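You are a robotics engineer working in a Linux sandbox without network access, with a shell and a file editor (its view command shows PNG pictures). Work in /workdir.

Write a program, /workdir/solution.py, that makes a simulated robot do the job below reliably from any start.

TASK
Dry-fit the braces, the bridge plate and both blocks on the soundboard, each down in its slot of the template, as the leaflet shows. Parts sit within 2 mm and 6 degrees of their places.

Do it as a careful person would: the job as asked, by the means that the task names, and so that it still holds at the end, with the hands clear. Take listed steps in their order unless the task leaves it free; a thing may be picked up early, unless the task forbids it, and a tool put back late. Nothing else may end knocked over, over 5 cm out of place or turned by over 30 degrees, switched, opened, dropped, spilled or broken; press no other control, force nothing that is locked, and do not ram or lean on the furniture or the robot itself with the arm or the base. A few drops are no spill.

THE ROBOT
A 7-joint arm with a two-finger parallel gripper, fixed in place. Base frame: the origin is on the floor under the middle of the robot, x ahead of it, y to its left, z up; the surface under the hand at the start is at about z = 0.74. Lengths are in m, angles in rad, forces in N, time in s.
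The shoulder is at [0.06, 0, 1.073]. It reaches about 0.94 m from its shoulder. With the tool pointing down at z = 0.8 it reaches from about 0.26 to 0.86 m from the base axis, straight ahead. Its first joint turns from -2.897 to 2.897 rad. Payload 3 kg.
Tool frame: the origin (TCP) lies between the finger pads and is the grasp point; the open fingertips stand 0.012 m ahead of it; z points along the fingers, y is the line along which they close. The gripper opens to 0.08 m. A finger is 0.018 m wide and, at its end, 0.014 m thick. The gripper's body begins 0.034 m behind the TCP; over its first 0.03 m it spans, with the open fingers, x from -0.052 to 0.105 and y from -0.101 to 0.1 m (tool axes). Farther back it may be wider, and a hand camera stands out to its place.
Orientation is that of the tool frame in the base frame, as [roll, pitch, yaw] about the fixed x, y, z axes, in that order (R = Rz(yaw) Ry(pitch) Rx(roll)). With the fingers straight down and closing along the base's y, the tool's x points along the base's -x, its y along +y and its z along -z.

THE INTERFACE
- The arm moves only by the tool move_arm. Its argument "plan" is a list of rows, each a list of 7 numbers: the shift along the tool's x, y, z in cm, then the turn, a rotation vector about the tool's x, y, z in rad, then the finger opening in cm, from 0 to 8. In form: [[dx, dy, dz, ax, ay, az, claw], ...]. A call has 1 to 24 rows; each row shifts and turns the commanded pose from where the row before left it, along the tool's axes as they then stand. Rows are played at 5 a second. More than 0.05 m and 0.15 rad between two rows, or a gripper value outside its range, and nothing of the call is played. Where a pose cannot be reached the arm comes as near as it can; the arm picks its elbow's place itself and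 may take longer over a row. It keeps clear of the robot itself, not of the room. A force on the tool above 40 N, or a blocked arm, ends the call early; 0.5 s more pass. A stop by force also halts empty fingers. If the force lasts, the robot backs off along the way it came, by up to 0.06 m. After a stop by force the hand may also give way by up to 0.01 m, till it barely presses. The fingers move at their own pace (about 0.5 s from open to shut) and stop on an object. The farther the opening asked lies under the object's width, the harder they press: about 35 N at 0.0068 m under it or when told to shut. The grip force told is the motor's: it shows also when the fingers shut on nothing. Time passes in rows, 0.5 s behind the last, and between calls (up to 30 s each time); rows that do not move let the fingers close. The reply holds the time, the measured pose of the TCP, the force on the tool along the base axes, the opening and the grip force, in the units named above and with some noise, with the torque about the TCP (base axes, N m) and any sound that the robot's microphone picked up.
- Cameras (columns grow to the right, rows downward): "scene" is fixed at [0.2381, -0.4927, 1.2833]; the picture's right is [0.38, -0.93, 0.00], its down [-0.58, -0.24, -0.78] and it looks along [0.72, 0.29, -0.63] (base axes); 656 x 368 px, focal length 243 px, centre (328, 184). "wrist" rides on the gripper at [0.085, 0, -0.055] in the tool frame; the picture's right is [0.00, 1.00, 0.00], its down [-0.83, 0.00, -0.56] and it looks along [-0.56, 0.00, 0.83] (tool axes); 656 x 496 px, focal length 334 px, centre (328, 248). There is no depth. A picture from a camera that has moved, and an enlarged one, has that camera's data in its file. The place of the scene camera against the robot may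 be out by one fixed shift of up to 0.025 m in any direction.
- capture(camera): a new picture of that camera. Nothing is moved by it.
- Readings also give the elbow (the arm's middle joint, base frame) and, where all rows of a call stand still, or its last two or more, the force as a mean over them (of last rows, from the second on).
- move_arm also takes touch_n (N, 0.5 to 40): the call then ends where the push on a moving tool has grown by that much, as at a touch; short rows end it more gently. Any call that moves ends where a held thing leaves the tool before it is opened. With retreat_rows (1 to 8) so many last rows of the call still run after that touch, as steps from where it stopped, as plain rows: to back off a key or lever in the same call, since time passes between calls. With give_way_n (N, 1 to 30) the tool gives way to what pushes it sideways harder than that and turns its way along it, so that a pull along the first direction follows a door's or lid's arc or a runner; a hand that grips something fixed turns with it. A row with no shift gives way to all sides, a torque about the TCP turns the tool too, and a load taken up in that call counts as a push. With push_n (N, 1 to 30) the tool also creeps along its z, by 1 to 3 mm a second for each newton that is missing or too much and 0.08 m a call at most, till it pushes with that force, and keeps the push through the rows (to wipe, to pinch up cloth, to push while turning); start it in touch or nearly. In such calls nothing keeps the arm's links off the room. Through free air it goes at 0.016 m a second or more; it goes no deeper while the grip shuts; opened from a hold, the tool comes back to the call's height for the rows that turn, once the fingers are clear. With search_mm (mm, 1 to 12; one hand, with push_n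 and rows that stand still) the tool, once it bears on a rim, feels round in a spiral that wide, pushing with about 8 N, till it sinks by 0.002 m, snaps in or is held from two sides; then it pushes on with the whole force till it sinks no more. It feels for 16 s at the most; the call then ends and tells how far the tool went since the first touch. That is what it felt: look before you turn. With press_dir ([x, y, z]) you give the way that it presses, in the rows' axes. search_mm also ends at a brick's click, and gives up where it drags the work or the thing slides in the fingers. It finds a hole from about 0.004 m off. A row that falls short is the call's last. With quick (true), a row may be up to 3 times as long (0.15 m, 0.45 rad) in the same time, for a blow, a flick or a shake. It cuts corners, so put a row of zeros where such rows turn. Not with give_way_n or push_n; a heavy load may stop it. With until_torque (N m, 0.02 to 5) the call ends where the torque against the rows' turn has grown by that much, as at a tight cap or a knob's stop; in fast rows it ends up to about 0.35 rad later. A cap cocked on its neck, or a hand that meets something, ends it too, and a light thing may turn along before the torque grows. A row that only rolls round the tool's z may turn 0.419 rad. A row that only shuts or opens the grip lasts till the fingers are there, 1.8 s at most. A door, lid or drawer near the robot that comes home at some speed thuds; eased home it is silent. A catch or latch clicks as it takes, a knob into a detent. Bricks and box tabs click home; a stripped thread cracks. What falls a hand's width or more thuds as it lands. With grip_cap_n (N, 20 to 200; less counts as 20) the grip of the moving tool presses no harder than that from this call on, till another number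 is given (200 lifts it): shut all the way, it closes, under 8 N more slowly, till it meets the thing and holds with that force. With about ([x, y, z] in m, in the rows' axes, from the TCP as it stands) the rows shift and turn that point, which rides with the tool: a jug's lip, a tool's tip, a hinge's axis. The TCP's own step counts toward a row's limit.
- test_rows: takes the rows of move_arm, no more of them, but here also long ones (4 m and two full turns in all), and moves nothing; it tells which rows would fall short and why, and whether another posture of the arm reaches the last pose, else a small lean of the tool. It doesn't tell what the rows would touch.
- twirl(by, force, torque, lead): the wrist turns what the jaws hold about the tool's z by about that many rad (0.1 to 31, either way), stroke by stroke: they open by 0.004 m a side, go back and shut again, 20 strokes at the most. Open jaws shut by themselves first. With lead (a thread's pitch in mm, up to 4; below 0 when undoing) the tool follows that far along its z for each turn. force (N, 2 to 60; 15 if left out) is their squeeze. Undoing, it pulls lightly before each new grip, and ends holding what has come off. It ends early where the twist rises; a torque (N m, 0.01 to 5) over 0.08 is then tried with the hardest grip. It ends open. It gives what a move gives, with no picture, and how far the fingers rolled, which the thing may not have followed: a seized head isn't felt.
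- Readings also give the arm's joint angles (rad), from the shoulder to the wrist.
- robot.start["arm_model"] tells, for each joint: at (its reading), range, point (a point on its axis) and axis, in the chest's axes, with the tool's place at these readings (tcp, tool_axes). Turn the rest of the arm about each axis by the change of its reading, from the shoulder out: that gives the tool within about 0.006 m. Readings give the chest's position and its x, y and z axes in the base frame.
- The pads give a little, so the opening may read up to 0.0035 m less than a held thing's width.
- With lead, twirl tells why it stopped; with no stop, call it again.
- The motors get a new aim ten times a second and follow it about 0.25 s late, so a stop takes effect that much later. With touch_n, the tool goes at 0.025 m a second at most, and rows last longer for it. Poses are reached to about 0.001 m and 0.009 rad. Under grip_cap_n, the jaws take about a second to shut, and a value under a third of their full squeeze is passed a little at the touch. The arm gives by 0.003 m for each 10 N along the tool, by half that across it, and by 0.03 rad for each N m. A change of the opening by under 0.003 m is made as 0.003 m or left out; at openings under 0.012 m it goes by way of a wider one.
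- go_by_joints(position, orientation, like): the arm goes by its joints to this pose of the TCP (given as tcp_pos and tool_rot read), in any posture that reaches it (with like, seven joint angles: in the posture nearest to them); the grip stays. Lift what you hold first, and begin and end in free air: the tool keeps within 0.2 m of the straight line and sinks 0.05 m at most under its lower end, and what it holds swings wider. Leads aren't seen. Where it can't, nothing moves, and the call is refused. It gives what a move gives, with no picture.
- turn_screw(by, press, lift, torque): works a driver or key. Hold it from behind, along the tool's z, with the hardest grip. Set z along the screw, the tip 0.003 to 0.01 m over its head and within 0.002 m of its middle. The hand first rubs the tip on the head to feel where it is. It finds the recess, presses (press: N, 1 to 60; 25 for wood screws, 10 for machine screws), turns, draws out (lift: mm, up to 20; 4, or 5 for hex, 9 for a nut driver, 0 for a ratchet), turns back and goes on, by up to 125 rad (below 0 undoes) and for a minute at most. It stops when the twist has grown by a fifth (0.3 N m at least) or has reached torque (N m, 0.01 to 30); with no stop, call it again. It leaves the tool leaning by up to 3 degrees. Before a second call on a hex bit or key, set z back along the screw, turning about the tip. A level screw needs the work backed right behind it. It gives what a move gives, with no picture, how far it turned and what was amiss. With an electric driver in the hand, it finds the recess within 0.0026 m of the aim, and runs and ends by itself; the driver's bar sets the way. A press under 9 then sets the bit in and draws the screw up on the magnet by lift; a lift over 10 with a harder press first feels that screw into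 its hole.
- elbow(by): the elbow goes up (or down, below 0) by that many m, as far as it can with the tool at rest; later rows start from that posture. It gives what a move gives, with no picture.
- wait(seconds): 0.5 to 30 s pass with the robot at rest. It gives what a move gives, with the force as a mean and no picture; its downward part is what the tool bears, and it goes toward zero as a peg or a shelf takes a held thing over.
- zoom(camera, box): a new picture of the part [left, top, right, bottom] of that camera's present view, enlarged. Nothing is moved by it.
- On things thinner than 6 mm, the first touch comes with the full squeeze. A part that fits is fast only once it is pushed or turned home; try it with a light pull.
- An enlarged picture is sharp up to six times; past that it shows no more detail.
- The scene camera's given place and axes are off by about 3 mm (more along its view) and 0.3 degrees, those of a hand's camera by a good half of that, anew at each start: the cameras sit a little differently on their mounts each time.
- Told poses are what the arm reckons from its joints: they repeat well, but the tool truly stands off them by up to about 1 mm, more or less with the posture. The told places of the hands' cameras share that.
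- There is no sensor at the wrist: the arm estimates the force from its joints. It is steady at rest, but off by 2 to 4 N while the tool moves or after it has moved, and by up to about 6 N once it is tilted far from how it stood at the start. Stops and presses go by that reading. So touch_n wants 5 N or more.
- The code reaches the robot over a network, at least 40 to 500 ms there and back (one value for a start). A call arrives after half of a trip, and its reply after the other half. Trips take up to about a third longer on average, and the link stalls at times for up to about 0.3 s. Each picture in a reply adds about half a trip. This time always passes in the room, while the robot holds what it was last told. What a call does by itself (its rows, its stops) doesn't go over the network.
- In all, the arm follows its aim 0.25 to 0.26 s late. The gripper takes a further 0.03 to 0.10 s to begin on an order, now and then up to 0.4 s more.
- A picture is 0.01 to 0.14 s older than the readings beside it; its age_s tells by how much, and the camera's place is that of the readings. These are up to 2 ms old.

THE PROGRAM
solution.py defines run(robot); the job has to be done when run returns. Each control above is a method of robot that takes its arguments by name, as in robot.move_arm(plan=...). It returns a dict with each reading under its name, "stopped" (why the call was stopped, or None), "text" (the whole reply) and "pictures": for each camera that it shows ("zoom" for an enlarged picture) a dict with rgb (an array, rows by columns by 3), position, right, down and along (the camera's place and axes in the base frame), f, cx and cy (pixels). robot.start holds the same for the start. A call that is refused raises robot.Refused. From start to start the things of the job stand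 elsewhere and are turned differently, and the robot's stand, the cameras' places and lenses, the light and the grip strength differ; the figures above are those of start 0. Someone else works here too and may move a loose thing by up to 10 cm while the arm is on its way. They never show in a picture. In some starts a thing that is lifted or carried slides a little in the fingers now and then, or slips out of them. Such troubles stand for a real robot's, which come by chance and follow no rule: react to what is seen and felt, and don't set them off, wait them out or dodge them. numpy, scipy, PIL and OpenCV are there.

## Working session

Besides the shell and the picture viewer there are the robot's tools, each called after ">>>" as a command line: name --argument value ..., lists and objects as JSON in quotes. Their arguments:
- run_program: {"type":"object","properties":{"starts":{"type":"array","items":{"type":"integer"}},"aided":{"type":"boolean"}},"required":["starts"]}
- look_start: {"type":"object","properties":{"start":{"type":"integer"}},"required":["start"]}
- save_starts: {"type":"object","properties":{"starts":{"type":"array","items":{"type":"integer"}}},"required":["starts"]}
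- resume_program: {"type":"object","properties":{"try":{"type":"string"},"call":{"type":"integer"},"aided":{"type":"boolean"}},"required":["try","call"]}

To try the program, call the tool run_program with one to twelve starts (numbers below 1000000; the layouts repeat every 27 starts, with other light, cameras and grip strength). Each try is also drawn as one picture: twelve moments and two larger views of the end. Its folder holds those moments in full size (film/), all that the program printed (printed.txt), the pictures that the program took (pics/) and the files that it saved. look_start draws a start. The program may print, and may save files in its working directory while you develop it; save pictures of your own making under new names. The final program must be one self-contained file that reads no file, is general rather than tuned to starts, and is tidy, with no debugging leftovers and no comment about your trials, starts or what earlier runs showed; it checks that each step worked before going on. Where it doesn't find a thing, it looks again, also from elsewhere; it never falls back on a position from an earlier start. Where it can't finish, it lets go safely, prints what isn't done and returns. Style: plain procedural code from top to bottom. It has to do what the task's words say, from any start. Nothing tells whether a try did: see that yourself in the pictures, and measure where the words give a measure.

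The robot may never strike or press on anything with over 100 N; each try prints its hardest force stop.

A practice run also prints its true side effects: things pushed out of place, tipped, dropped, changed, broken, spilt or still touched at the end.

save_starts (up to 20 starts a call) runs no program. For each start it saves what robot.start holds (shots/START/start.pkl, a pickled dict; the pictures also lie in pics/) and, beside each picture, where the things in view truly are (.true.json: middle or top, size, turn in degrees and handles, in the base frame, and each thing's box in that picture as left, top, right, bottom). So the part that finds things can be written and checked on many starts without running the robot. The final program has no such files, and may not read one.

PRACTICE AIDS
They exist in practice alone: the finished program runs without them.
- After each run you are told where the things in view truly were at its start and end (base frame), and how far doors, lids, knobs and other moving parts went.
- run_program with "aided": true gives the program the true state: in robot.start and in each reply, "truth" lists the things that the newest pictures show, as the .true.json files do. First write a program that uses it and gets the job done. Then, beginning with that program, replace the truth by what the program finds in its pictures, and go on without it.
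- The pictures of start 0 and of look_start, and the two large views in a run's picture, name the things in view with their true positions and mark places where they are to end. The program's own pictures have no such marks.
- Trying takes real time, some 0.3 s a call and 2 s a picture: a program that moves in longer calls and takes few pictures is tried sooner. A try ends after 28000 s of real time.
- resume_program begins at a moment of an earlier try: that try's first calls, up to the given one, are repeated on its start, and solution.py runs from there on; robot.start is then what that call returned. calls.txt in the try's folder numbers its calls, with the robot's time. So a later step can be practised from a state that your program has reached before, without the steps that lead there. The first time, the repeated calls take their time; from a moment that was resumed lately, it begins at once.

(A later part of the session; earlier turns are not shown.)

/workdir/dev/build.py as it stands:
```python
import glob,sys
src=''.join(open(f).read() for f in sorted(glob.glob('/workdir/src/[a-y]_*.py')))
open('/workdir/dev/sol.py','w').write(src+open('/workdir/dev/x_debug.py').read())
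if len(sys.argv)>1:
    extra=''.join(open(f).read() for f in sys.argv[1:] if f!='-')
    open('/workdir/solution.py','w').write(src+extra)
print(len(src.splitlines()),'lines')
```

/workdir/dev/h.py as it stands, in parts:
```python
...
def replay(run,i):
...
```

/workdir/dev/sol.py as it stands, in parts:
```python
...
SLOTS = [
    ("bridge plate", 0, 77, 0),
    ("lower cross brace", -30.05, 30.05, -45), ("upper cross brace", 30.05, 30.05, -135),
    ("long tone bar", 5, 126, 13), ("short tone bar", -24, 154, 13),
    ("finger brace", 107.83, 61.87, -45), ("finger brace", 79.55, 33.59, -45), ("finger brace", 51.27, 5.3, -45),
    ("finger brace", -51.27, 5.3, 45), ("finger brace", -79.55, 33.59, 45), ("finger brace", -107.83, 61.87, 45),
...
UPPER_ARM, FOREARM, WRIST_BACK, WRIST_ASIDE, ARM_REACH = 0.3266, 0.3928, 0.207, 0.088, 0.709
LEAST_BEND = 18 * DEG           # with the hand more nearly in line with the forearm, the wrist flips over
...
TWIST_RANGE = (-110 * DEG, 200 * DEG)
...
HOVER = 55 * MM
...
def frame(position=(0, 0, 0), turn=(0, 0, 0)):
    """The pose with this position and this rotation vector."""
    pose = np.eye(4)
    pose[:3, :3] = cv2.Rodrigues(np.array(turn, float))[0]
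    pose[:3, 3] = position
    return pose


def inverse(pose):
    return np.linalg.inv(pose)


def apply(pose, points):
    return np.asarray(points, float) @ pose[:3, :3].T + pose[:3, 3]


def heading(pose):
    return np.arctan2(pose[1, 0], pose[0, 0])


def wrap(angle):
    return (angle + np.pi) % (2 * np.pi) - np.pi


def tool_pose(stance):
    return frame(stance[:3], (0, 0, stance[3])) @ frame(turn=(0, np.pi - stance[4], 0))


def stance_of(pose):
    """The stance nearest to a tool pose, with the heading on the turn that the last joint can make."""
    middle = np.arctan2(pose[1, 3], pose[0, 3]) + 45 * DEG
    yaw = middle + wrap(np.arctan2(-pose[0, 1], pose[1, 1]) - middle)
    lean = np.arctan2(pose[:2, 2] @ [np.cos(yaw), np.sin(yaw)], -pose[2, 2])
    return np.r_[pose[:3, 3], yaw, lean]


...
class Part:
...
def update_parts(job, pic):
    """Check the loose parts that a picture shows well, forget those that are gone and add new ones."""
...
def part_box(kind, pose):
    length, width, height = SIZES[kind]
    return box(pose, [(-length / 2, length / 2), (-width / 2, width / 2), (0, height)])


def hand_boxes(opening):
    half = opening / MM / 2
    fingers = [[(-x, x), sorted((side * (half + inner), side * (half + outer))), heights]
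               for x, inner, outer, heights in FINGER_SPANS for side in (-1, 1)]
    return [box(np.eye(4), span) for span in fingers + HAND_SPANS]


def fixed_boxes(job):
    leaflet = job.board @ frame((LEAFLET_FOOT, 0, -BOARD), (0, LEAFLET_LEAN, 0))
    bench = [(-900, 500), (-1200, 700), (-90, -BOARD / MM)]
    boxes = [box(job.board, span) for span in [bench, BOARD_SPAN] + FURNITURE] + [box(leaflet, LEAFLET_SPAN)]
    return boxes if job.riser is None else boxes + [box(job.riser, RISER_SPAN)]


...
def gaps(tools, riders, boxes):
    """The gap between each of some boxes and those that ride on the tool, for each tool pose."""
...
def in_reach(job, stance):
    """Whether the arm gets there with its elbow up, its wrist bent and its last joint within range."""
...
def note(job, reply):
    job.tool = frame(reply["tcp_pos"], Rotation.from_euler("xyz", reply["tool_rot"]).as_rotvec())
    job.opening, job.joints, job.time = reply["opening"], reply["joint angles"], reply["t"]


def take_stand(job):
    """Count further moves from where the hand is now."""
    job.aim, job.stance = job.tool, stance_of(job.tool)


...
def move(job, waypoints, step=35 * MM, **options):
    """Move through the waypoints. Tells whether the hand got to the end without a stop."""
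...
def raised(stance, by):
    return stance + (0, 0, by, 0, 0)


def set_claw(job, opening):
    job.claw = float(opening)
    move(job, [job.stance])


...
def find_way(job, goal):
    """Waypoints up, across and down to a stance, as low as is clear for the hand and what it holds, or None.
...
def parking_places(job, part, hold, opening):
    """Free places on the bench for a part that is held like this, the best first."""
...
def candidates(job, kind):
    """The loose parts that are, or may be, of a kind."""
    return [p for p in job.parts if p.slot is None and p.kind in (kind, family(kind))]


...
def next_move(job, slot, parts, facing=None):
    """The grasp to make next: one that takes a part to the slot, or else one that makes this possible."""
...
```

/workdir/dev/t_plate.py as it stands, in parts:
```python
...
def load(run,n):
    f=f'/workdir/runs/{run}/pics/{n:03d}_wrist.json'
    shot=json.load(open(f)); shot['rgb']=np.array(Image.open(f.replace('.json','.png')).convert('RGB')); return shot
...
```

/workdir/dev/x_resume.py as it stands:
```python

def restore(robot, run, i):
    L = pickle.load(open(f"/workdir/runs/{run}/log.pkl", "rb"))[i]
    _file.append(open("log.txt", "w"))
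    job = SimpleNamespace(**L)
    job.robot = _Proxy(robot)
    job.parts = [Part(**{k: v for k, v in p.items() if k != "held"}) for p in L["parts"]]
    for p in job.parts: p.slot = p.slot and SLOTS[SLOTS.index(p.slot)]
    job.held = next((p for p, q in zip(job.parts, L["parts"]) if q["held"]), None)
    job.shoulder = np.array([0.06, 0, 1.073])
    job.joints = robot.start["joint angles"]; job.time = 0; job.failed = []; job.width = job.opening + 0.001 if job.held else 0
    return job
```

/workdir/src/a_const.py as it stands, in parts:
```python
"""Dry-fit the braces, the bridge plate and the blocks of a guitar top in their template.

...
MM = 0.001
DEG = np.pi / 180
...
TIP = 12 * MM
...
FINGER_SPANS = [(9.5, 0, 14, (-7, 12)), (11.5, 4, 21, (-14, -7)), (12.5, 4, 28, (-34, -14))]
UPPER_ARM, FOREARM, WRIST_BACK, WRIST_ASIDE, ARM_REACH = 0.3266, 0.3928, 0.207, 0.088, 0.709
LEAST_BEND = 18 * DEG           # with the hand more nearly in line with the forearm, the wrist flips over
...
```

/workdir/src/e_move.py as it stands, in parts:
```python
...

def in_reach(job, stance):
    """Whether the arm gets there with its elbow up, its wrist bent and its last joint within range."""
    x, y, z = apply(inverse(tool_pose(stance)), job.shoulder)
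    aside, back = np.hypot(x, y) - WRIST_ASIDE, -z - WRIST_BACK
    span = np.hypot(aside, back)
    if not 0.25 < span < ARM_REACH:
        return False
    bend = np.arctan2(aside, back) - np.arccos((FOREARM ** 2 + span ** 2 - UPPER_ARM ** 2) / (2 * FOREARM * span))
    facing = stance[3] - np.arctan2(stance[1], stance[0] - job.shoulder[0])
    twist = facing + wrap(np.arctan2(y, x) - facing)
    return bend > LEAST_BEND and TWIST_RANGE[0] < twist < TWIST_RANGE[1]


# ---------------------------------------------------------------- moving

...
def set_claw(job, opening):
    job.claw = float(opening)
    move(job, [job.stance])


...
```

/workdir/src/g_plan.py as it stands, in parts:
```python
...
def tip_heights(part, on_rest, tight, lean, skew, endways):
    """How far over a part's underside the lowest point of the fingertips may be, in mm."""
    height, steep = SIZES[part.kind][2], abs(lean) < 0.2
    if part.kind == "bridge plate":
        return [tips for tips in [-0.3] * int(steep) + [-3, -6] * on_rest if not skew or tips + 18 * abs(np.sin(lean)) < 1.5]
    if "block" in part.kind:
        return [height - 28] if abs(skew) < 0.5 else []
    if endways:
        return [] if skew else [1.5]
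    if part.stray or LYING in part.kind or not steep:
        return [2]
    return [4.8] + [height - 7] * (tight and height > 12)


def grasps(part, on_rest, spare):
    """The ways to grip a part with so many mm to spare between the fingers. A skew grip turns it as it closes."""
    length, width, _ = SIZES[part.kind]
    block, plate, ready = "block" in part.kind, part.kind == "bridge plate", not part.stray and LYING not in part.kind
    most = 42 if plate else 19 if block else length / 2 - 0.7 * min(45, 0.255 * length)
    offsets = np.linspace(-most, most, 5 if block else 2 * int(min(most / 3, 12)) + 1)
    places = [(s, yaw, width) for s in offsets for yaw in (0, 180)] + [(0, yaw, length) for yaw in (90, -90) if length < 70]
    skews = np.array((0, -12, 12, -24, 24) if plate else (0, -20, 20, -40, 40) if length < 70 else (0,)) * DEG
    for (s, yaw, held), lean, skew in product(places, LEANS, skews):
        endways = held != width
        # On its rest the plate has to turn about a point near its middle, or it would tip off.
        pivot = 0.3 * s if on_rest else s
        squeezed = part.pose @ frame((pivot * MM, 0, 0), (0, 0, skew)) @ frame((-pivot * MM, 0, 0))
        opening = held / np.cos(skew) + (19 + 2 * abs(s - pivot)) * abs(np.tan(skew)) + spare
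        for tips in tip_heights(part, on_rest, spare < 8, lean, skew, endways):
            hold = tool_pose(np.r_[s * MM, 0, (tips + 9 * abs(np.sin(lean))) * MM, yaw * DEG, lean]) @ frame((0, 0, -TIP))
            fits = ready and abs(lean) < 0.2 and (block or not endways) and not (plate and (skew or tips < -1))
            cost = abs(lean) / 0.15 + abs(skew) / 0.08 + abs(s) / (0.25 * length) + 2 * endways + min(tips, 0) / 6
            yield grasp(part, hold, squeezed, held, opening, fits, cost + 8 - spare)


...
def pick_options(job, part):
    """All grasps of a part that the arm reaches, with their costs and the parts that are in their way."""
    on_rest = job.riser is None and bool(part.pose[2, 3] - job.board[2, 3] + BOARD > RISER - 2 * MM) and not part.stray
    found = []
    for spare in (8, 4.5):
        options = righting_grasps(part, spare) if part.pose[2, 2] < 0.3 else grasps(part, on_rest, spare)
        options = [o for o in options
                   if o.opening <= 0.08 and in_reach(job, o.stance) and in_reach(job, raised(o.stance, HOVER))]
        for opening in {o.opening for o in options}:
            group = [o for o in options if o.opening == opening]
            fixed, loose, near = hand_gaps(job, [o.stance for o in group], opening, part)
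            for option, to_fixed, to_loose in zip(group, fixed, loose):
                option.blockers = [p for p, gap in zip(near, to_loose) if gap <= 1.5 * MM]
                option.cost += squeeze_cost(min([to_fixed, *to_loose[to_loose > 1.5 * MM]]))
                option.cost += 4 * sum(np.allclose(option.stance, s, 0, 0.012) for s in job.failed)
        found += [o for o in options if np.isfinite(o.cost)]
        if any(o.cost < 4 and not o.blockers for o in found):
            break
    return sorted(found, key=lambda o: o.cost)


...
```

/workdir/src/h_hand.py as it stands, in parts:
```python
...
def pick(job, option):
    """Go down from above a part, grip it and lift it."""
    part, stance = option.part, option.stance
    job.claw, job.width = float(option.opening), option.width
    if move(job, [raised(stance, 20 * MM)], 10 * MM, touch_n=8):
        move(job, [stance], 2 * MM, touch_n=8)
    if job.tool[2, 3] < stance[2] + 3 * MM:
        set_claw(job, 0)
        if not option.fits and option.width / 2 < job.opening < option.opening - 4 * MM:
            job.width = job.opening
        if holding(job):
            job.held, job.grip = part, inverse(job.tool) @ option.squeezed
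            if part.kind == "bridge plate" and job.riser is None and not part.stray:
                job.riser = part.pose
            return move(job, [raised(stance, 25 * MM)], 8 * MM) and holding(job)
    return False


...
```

```bash
cd /workdir; sed -i 's/0.207, 0.088, 0.709/0.207, 0.088, 0.715/' src/a_const.py; python3 dev/build.py dev/x_debug.py; cd dev; cat > a.py <<'E'
from h import *
def span(job,tool):
    x, y, z = apply(inverse(tool), job.shoulder)
    aside, back = np.hypot(x, y) - WRIST_ASIDE, -z - WRIST_BACK
    return np.hypot(aside, back)
job,pic=replay('047_start24',9); job.failed=[]
update_parts(job,pic); p=[p for p in job.parts if p.kind=='bridge plate'][0]
F=fixed_boxes(job); others=[q for q in job.parts if q is not p]
R=[]
for s,yaw,lean,skew,tips in product((-60,-54,-48,-42,-35,-25,-12,0),(0,180),(-48,-40,-32,-24,-16,-8,0,8,16,24,30,33),(0,-12,-18,-24,-30,-36,-48),(-9,-6,-3)):
    pivot=0.3*s; sk=skew*DEG
    if skew and tips+18*abs(np.sin(lean*DEG))>3: continue
    sq=p.pose @ frame((pivot * MM, 0, 0), (0, 0, sk)) @ frame((-pivot * MM, 0, 0))
    op=(30/np.cos(sk)+(19+2*abs(s-pivot))*abs(np.tan(sk))+6)*MM
    if op>0.08: continue
    hold=tool_pose(np.r_[s*MM,0,(tips+9*abs(np.sin(lean*DEG)))*MM,yaw*DEG,lean*DEG])@frame((0,0,-TIP))
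    T=sq@hold; sp=span(job,T)
    if not in_reach(job,stance_of(T)): continue
    g=gaps([T],hand_boxes(op),F)[0]; l=gaps([T],hand_boxes(op),[part_box(q.kind,q.pose) for q in others])[0]
    R.append((min(g[1:].min(),0.02),sp,s,yaw,lean,skew,tips,op*1000,g[0]*1000,[(others[k].kind[:4],round(l[k]*1000)) for k in np.flatnonzero(l<0.003)]))
R.sort(key=lambda r:-r[0])
for r in R[:30]: print('%.1f %.3f'%(r[0]*1000,r[1]),r[2:7],'op %.0f bench %.0f'%r[7:9],r[9])
E
python3 a.py
```

```text
1432 lines
11.9 0.704 (-60, 180, -40, -18, -9) op 71 bench 4 []
11.3 0.710 (-60, 0, 33, -18, -9) op 71 bench -2 [('ceda', -13)]
11.0 0.713 (-60, 0, 30, -18, -9) op 71 bench 4 [('ceda', -6)]
11.0 0.713 (-60, 0, 30, -18, -6) op 71 bench 7 [('ceda', -3)]
6.5 0.706 (-54, 180, -40, -18, -9) op 68 bench 4 []
5.8 0.713 (-54, 0, 33, -18, -9) op 68 bench -2 [('ceda', -13)]
5.1 0.706 (-48, 0, 33, -24, -9) op 77 bench -2 [('ceda', -13)]
4.8 0.710 (-48, 0, 30, -24, -9) op 77 bench 4 [('ceda', -6)]
4.8 0.710 (-48, 0, 30, -24, -6) op 77 bench 7 [('ceda', -3)]
2.7 0.712 (-25, 0, 33, -30, -9) op 72 bench -2 []
2.0 0.714 (-35, 0, 33, -24, -9) op 69 bench -2 [('ceda', -7)]
1.8 0.712 (-42, 180, -40, -18, -9) op 63 bench 4 []
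1.0 0.709 (-48, 180, -40, -18, -9) op 66 bench 4 []
-0.6 0.710 (-42, 0, 33, -24, -9) op 73 bench -2 [('ceda', -12)]
-0.8 0.714 (-42, 0, 30, -24, -9) op 73 bench 4 [('ceda', -6)]
-0.8 0.713 (-42, 0, 30, -24, -6) op 73 bench 7 [('ceda', -3)]
-1.2 0.706 (-35, 0, 33, -30, -9) op 80 bench -2 []
-1.2 0.710 (-35, 0, 30, -30, -9) op 80 bench 4 []
-1.2 0.710 (-35, 0, 30, -30, -6) op 80 bench 7 []
```

```bash
cd /workdir; python3 - <<'E'
p='src/e_move.py'; s=open(p).read()
old=s[s.index('def in_reach('):s.index('# ---------------------------------------------------------------- moving')]
new='''def reach_left(job, stance):
    """How much farther the arm could stretch there; -1 if its wrist or its last joint can't take that stance."""
    x, y, z = apply(inverse(tool_pose(stance)), job.shoulder)
    aside, back = np.hypot(x, y) - WRIST_ASIDE, -z - WRIST_BACK
    span = np.hypot(aside, back)
    if not 0.25 < span < ARM_REACH:
        return -1
    bend = np.arctan2(aside, back) - np.arccos((FOREARM ** 2 + span ** 2 - UPPER_ARM ** 2) / (2 * FOREARM * span))
    facing = stance[3] - np.arctan2(stance[1], stance[0] - job.shoulder[0])
    twist = facing + wrap(np.arctan2(y, x) - facing)
    return ARM_REACH - span if bend > LEAST_BEND and TWIST_RANGE[0] < twist < TWIST_RANGE[1] else -1


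def in_reach(job, stance):
    return reach_left(job, stance) > 0


'''
s=s.replace(old,new); open(p,'w').write(s)
p='src/g_plan.py'; s=open(p).read()
s=s.replace("[-3, -6] * on_rest","[-3, -6, -9] * on_rest")
s=s.replace("return [height - 28] if abs(skew) < 0.5 else []","return [height - 28] + [height - 17] * (tight and not steep) if abs(skew) < 0.5 else []")
s=s.replace("most = 42 if plate","most = 48 if plate")
s=s.replace("""                option.cost += 4 * sum(np.allclose""","""                option.cost += max(0, 4 - reach_left(job, option.stance) / (3 * MM))
                option.cost += 4 * sum(np.allclose""")
open(p,'w').write(s)
E
python3 dev/build.py dev/x_debug.py; cd dev; python3 - <<'E'
from h import *
L=pickle.load(open('layouts.pkl','rb'))
for s,(b,P) in L.items(): print(s,len(P),end=' | ')
print([k for k,p in L[0][1]])
import os
for s in range(27):
    print(s,[os.path.basename(d) for d in sorted(glob.glob(f'/workdir/runs/*_start{s}')) if os.path.exists(d+'/log.pkl')][-3:],end='; ')
E
```

```text
1437 lines
0 18 | 1 18 | 2 18 | 3 17 | 4 18 | 5 18 | 6 16 | 7 18 | 8 18 | 9 17 | 10 16 | 11 18 | 12 16 | 13 12 | 14 18 | 15 16 | 16 18 | 17 17 | 18 16 | 19 15 | 20 18 | 21 18 | 22 16 | 23 18 | 24 17 | 25 18 | 26 18 | ['lower cross brace', 'upper cross brace', 'transverse bar', 'long tone bar', 'short tone bar', 'finger brace', 'finger brace', 'finger brace', 'finger brace', 'finger brace', 'finger brace', 'cedar brace', 'cedar brace', 'cedar brace', 'cedar brace', 'neck block', 'bridge plate', 'tail block']
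0 ['044_start0', '045_start0', '046_start0']; 1 ['025_start1', '026_start1', '027_start1']; 2 ['047_start2']; 3 ['015_start3', '020_start3']; 4 ['022_start4', '027_start4', '047_start4']; 5 ['015_start5', '020_start5']; 6 []; 7 ['047_start7']; 8 ['047_start8']; 9 ['022_start9', '027_start9', '047_start9']; 10 ['047_start10']; 11 []; 12 []; 13 ['022_start13', '027_start13', '030_start13']; 14 []; 15 []; 16 []; 17 []; 18 ['047_start18']; 19 ['047_start19']; 20 ['022_start20', '027_start20']; 21 []; 22 []; 23 ['047_start23']; 24 ['047_start24']; 25 ['047_start25']; 26 ['047_start26']; 
```

```bash
cd /workdir/dev; cat > mklay.py <<'E'
from h import *
L=pickle.load(open('layouts.pkl','rb'))
for s in range(27):
    for d in sorted(glob.glob(f'/workdir/runs/*_start*'))[::-1]:
        if int(d.split('start')[1])%27!=s or len(L[s][1])==18: continue
        try: G=pickle.load(open(d+'/log.pkl','rb'))
        except: continue
        for g in G:
            if any(p['slot'] or p['held'] for p in g['parts']) or g['riser'] is not None: break
            if len(g['parts'])==18:
                T=[(k,p) for k,p in L[s][1] if 'cross' in k]
                P=[(p['kind'],p['pose']) if 'cross' not in p['kind'] else min(T,key=lambda t:np.linalg.norm(t[1][:3,3]-p['pose'][:3,3])) for p in g['parts']]
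                L[s]=(g['board'],P); break
print({s:len(L[s][1]) for s in L if len(L[s][1])!=18})
pickle.dump(L,open('layouts.pkl','wb'))
E
python3 mklay.py
cat > t_all.py <<'E'
from h import *
import sys
L=pickle.load(open('layouts.pkl','rb'))
rng=np.random.default_rng(int(sys.argv[1]))
for s in map(int,sys.argv[2:]):
    board,P=L[s]; k=int(sys.argv[1])>0
    job=SimpleNamespace(board=board,parts=[Part(n,p@frame((*k*rng.normal(0,0.001,2),0),(0,0,k*rng.normal(0,0.015)))) for n,p in P],held=None,riser=None,shoulder=np.array([0.06,0,1.073]),failed=[],stance=np.array([.663,.266,.98,1.57,-.16]),opening=0.04,claw=0.04)
    out=[]; t=time.time()
    for slot in SLOTS:
      for n in range(7):
        C=candidates(job,slot[0])
        if not C: out.append('-'); break
        o=next_move(job,slot,C)
        if o is None: out.append(slot[0]+' NONE'); break
        job.claw=job.opening=o.opening
        w=find_way(job,raised(o.stance,HOVER))
        txt=f"{o.part.kind[:6]} s={o.hold[0,3]*1000:.0f} z={o.hold[2,3]*1000:.0f} yaw={o.stance[3]/DEG:.0f} lean={o.stance[4]/DEG:.0f} sk={wrap(heading(o.squeezed)-heading(o.part.pose))/DEG:.0f} c={o.cost:.0f} r={reach_left(job,o.stance)*1000:.0f}"+('' if w else ' NOWAY')
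        job.stance=raised(o.stance,0.025); job.held=o.part; job.grip=inverse(o.hold); job.claw=job.opening=o.width
        if o.part.kind=='bridge plate' and job.riser is None: job.riser=o.part.pose
        if o.goal is not None:
            w=find_way(job,raised(stance_of(o.goal@o.hold),0.019))
            if not w or 'NOWAY' in txt or o.cost>9: out.append(txt+(' fit' if w else ' NOFITWAY'))
            o.part.pose=o.goal; o.part.slot=slot; job.held=None; job.stance=raised(stance_of(o.goal@o.hold),0.1); break
        for n,pl in enumerate(parking_places(job,o.part,o.hold,o.width+0.008)):
            w=find_way(job,raised(stance_of(pl@o.hold),0.015))
            if w: break
        else: out.append(txt+' NOPARK'); job.held=None; break
        o.part.pose=pl; out.append(txt+" park"); job.held=None; job.stance=raised(stance_of(pl@o.hold),0.045)
      else: out.append('LOOP')
    print(s,round(time.time()-t),'s:',' | '.join(out),flush=True)
E
(python3 t_all.py 0 24 4 9 19 > o1.txt &  python3 t_all.py 0 10 13 7 25 > o2.txt; wait); cat o1.txt o2.txt
```

```text
{6: 16, 12: 16, 15: 16, 17: 17, 22: 16, 24: 17}
24 73 s: - | upper  s=-0 z=17 yaw=2 lean=0 sk=0 c=12 r=66 park | neck b s=-24 z=55 yaw=-11 lean=24 sk=0 c=16 r=24 park | tail b s=-25 z=55 yaw=8 lean=30 sk=-20 c=23 r=7 park
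4 83 s: tail b s=-0 z=52 yaw=-26 lean=-0 sk=0 c=0 r=32 park | bridge s=-50 z=13 yaw=-3 lean=8 sk=0 c=11 r=0 fit | cedar  s=-13 z=18 yaw=-14 lean=8 sk=-20 c=10 r=27 fit | cedar  s=-18 z=17 yaw=-25 lean=30 sk=0 c=24 r=3 park
9 73 s: upper  s=64 z=20 yaw=180 lean=0 sk=0 c=9 r=78 fit | cedar  s=-0 z=16 yaw=-55 lean=24 sk=0 c=17 r=12 park
19 75 s: neck b s=24 z=55 yaw=-11 lean=24 sk=0 c=16 r=37 park | tail b s=16 z=55 yaw=-31 lean=30 sk=0 c=16 r=14 park
10 73 s: neck b s=-24 z=66 yaw=4 lean=24 sk=0 c=23 r=8 park | tail b s=-25 z=55 yaw=-10 lean=30 sk=-20 c=22 r=9 park
13 78 s: bridge s=-54 z=6 yaw=-2 lean=30 sk=-12 c=39 r=20 park | cedar  s=16 z=17 yaw=-23 lean=24 sk=0 c=20 r=1 park
7 95 s: neck b s=-3 z=65 yaw=-4 lean=16 sk=0 c=5 r=36 park | tail b s=-3 z=54 yaw=-12 lean=16 sk=0 c=2 r=18 park | bridge s=41 z=6 yaw=-16 lean=24 sk=0 c=32 r=15 park | cedar  s=-10 z=17 yaw=149 lean=-32 sk=-20 c=21 r=12 park
25 79 s: neck b s=-0 z=52 yaw=5 lean=0 sk=0 c=0 r=23 park | tail b s=-24 z=55 yaw=-20 lean=24 sk=0 c=16 r=16 park
```

```bash
cd /workdir; cat > dev/x_exp.py <<'E'

def run(robot):
    job = restore(robot, "047_start23", 6); note(job, robot.start); take_stand(job); job.claw = 0.038
    base = job.stance.copy()
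    for cap in (None, 200, 60, 60):
      for dz in (0, -0.5, -1):
        move(job, [raised(base, 3 * MM)]); move(job, [raised(base, dz * MM)], MM)
        z = job.tool[2, 3]
        job.claw = 0
        r = robot.move_arm(plan=[[0] * 7], **({"grip_cap_n": cap} if cap else {}))
        note(job, r)
        print(cap, dz, "%.1f" % (z * 1000), "op %.1f" % (r["opening"] * 1000), r["grip_force"], r["force"], r["t"], r["stopped"])
        if r["stopped"]: take_stand(job)
        set_claw(job, 0.038)
    move(job, [raised(base, 50 * MM)])
E
python3 dev/build.py dev/x_debug.py dev/x_resume.py dev/x_exp.py
```

```text
1437 lines
```

>>> resume_program --try "047_start23" --call 32 --aided true

```text
start 23: the program ran to its end; ended at 140 s after 49 calls; force stops 2, the hardest at 40 N; side effects: none; picture: runs/050_start23/film.png
truly, at the start (base frame, m): lower cross brace middle [0.725, 0.187, 0.748], turned -2.0 degrees; upper cross brace middle [0.629, 0.244, 0.747], turned 2.0 degrees; transverse bar middle [0.712, 0.288, 0.747], turned 0.0 degrees; long tone bar middle [0.741, 0.322, 0.746], turned 5.0 degrees; short tone bar middle [0.682, 0.415, 0.746], turned -14.0 degrees; finger brace middle [0.527, -0.357, 0.746], turned 8.0 degrees; finger brace middle [0.599, -0.337, 0.746], turned -24.0 degrees; finger brace middle [0.507, -0.32, 0.746], turned -8.0 degrees; finger brace middle [0.708, -0.395, 0.746], turned 7.0 degrees; finger brace middle [0.665, -0.455, 0.746], turned -9.0 degrees; finger brace middle [0.611, -0.394, 0.746], turned -6.0 degrees; cedar brace middle [0.47, -0.414, 0.745], turned -22.0 degrees; cedar brace middle [0.58, -0.461, 0.745], turned -21.0 degrees; cedar brace middle [0.481, -0.473, 0.745], turned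 -33.0 degrees; cedar brace middle [0.616, -0.538, 0.745], turned 20.0 degrees; neck block middle [0.73, -0.343, 0.774], turned -98.0 degrees
truly, at the end (base frame, m): lower cross brace middle [0.725, 0.187, 0.748], turned -2.0 degrees; upper cross brace middle [0.629, 0.244, 0.747], turned 2.0 degrees; transverse bar middle [0.712, 0.288, 0.747], turned 0.0 degrees; long tone bar middle [0.741, 0.322, 0.746], turned 5.0 degrees; short tone bar middle [0.682, 0.415, 0.746], turned -14.0 degrees; finger brace middle [0.527, -0.357, 0.746], turned 8.0 degrees; finger brace middle [0.599, -0.337, 0.746], turned -24.0 degrees; finger brace middle [0.507, -0.32, 0.746], turned -8.0 degrees; finger brace middle [0.708, -0.395, 0.746], turned 7.0 degrees; finger brace middle [0.665, -0.455, 0.746], turned -9.0 degrees; finger brace middle [0.611, -0.394, 0.746], turned -6.0 degrees; cedar brace middle [0.47, -0.414, 0.745], turned -22.0 degrees; cedar brace middle [0.58, -0.461, 0.745], turned -21.0 degrees; cedar brace middle [0.481, -0.473, 0.745], turned -33.0 degrees; cedar brace middle [0.616, -0.538, 0.745], turned 20.0 degrees; neck block middle [0.73, -0.343, 0.774], turned -98.0 degrees
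None 0 751.6 op 28.8 33.5 [-1.0, 0.7, 3.2] 84.7 None
None -0.5 751.6 op 28.8 32.5 [-1.8, -0.2, 1.5] 89.3 None
None -1 751.4 op 28.8 32.9 [-2.2, -0.2, 3.0] 94.1 None
200 0 751.8 op 28.8 33.3 [-1.4, 0.7, 2.5] 98.9 None
200 -0.5 751.6 op 28.8 32.9 [-1.5, 0.2, 3.0] 103.7 None
200 -1 751.5 op 28.8 33.0 [-1.1, -0.8, 5.4] 108.5 None
60 0 751.4 op 28.8 33.5 [-1.7, 0.7, 2.6] 113.4 None
60 -0.5 751.6 op 28.8 32.9 [-1.2, 0.5, 3.3] 118.1 None
60 -1 751.5 op 28.8 32.6 [-2.8, -0.2, 5.5] 122.8 None
60 0 751.5 op 28.8 32.7 [-1.3, -0.1, 2.6] 128.1 None
60 -0.5 751.7 op 28.8 33.6 [-2.8, 0.0, 3.8] 133.0 None
60 -1 751.6 op 28.8 32.9 [-1.2, 0.0, -0.2] 137.7 stopped in row 1: the force on the tool passed its limit at 40 N (the readings are from after the stop); the commanded pose is now the measured one
```

```bash
cd /workdir; python3 - <<'E'
p='src/h_hand.py'; s=open(p).read()
s=s.replace("""        set_claw(job, 0)
        if not option.fits""","""        if not set_claw(job, 0):
            set_claw(job, 0)        # fingertips that catch on the bench halt the fingers
        if not option.fits""")
open(p,'w').write(s)
p='src/e_move.py'; s=open(p).read()
s=s.replace("""    job.claw = float(opening)
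    move(job, [job.stance])""","""    job.claw = float(opening)
    return move(job, [job.stance])""")
open(p,'w').write(s)
E
python3 dev/build.py dev/x_debug.py; cp -r src src_v4
```

```text
1438 lines
```

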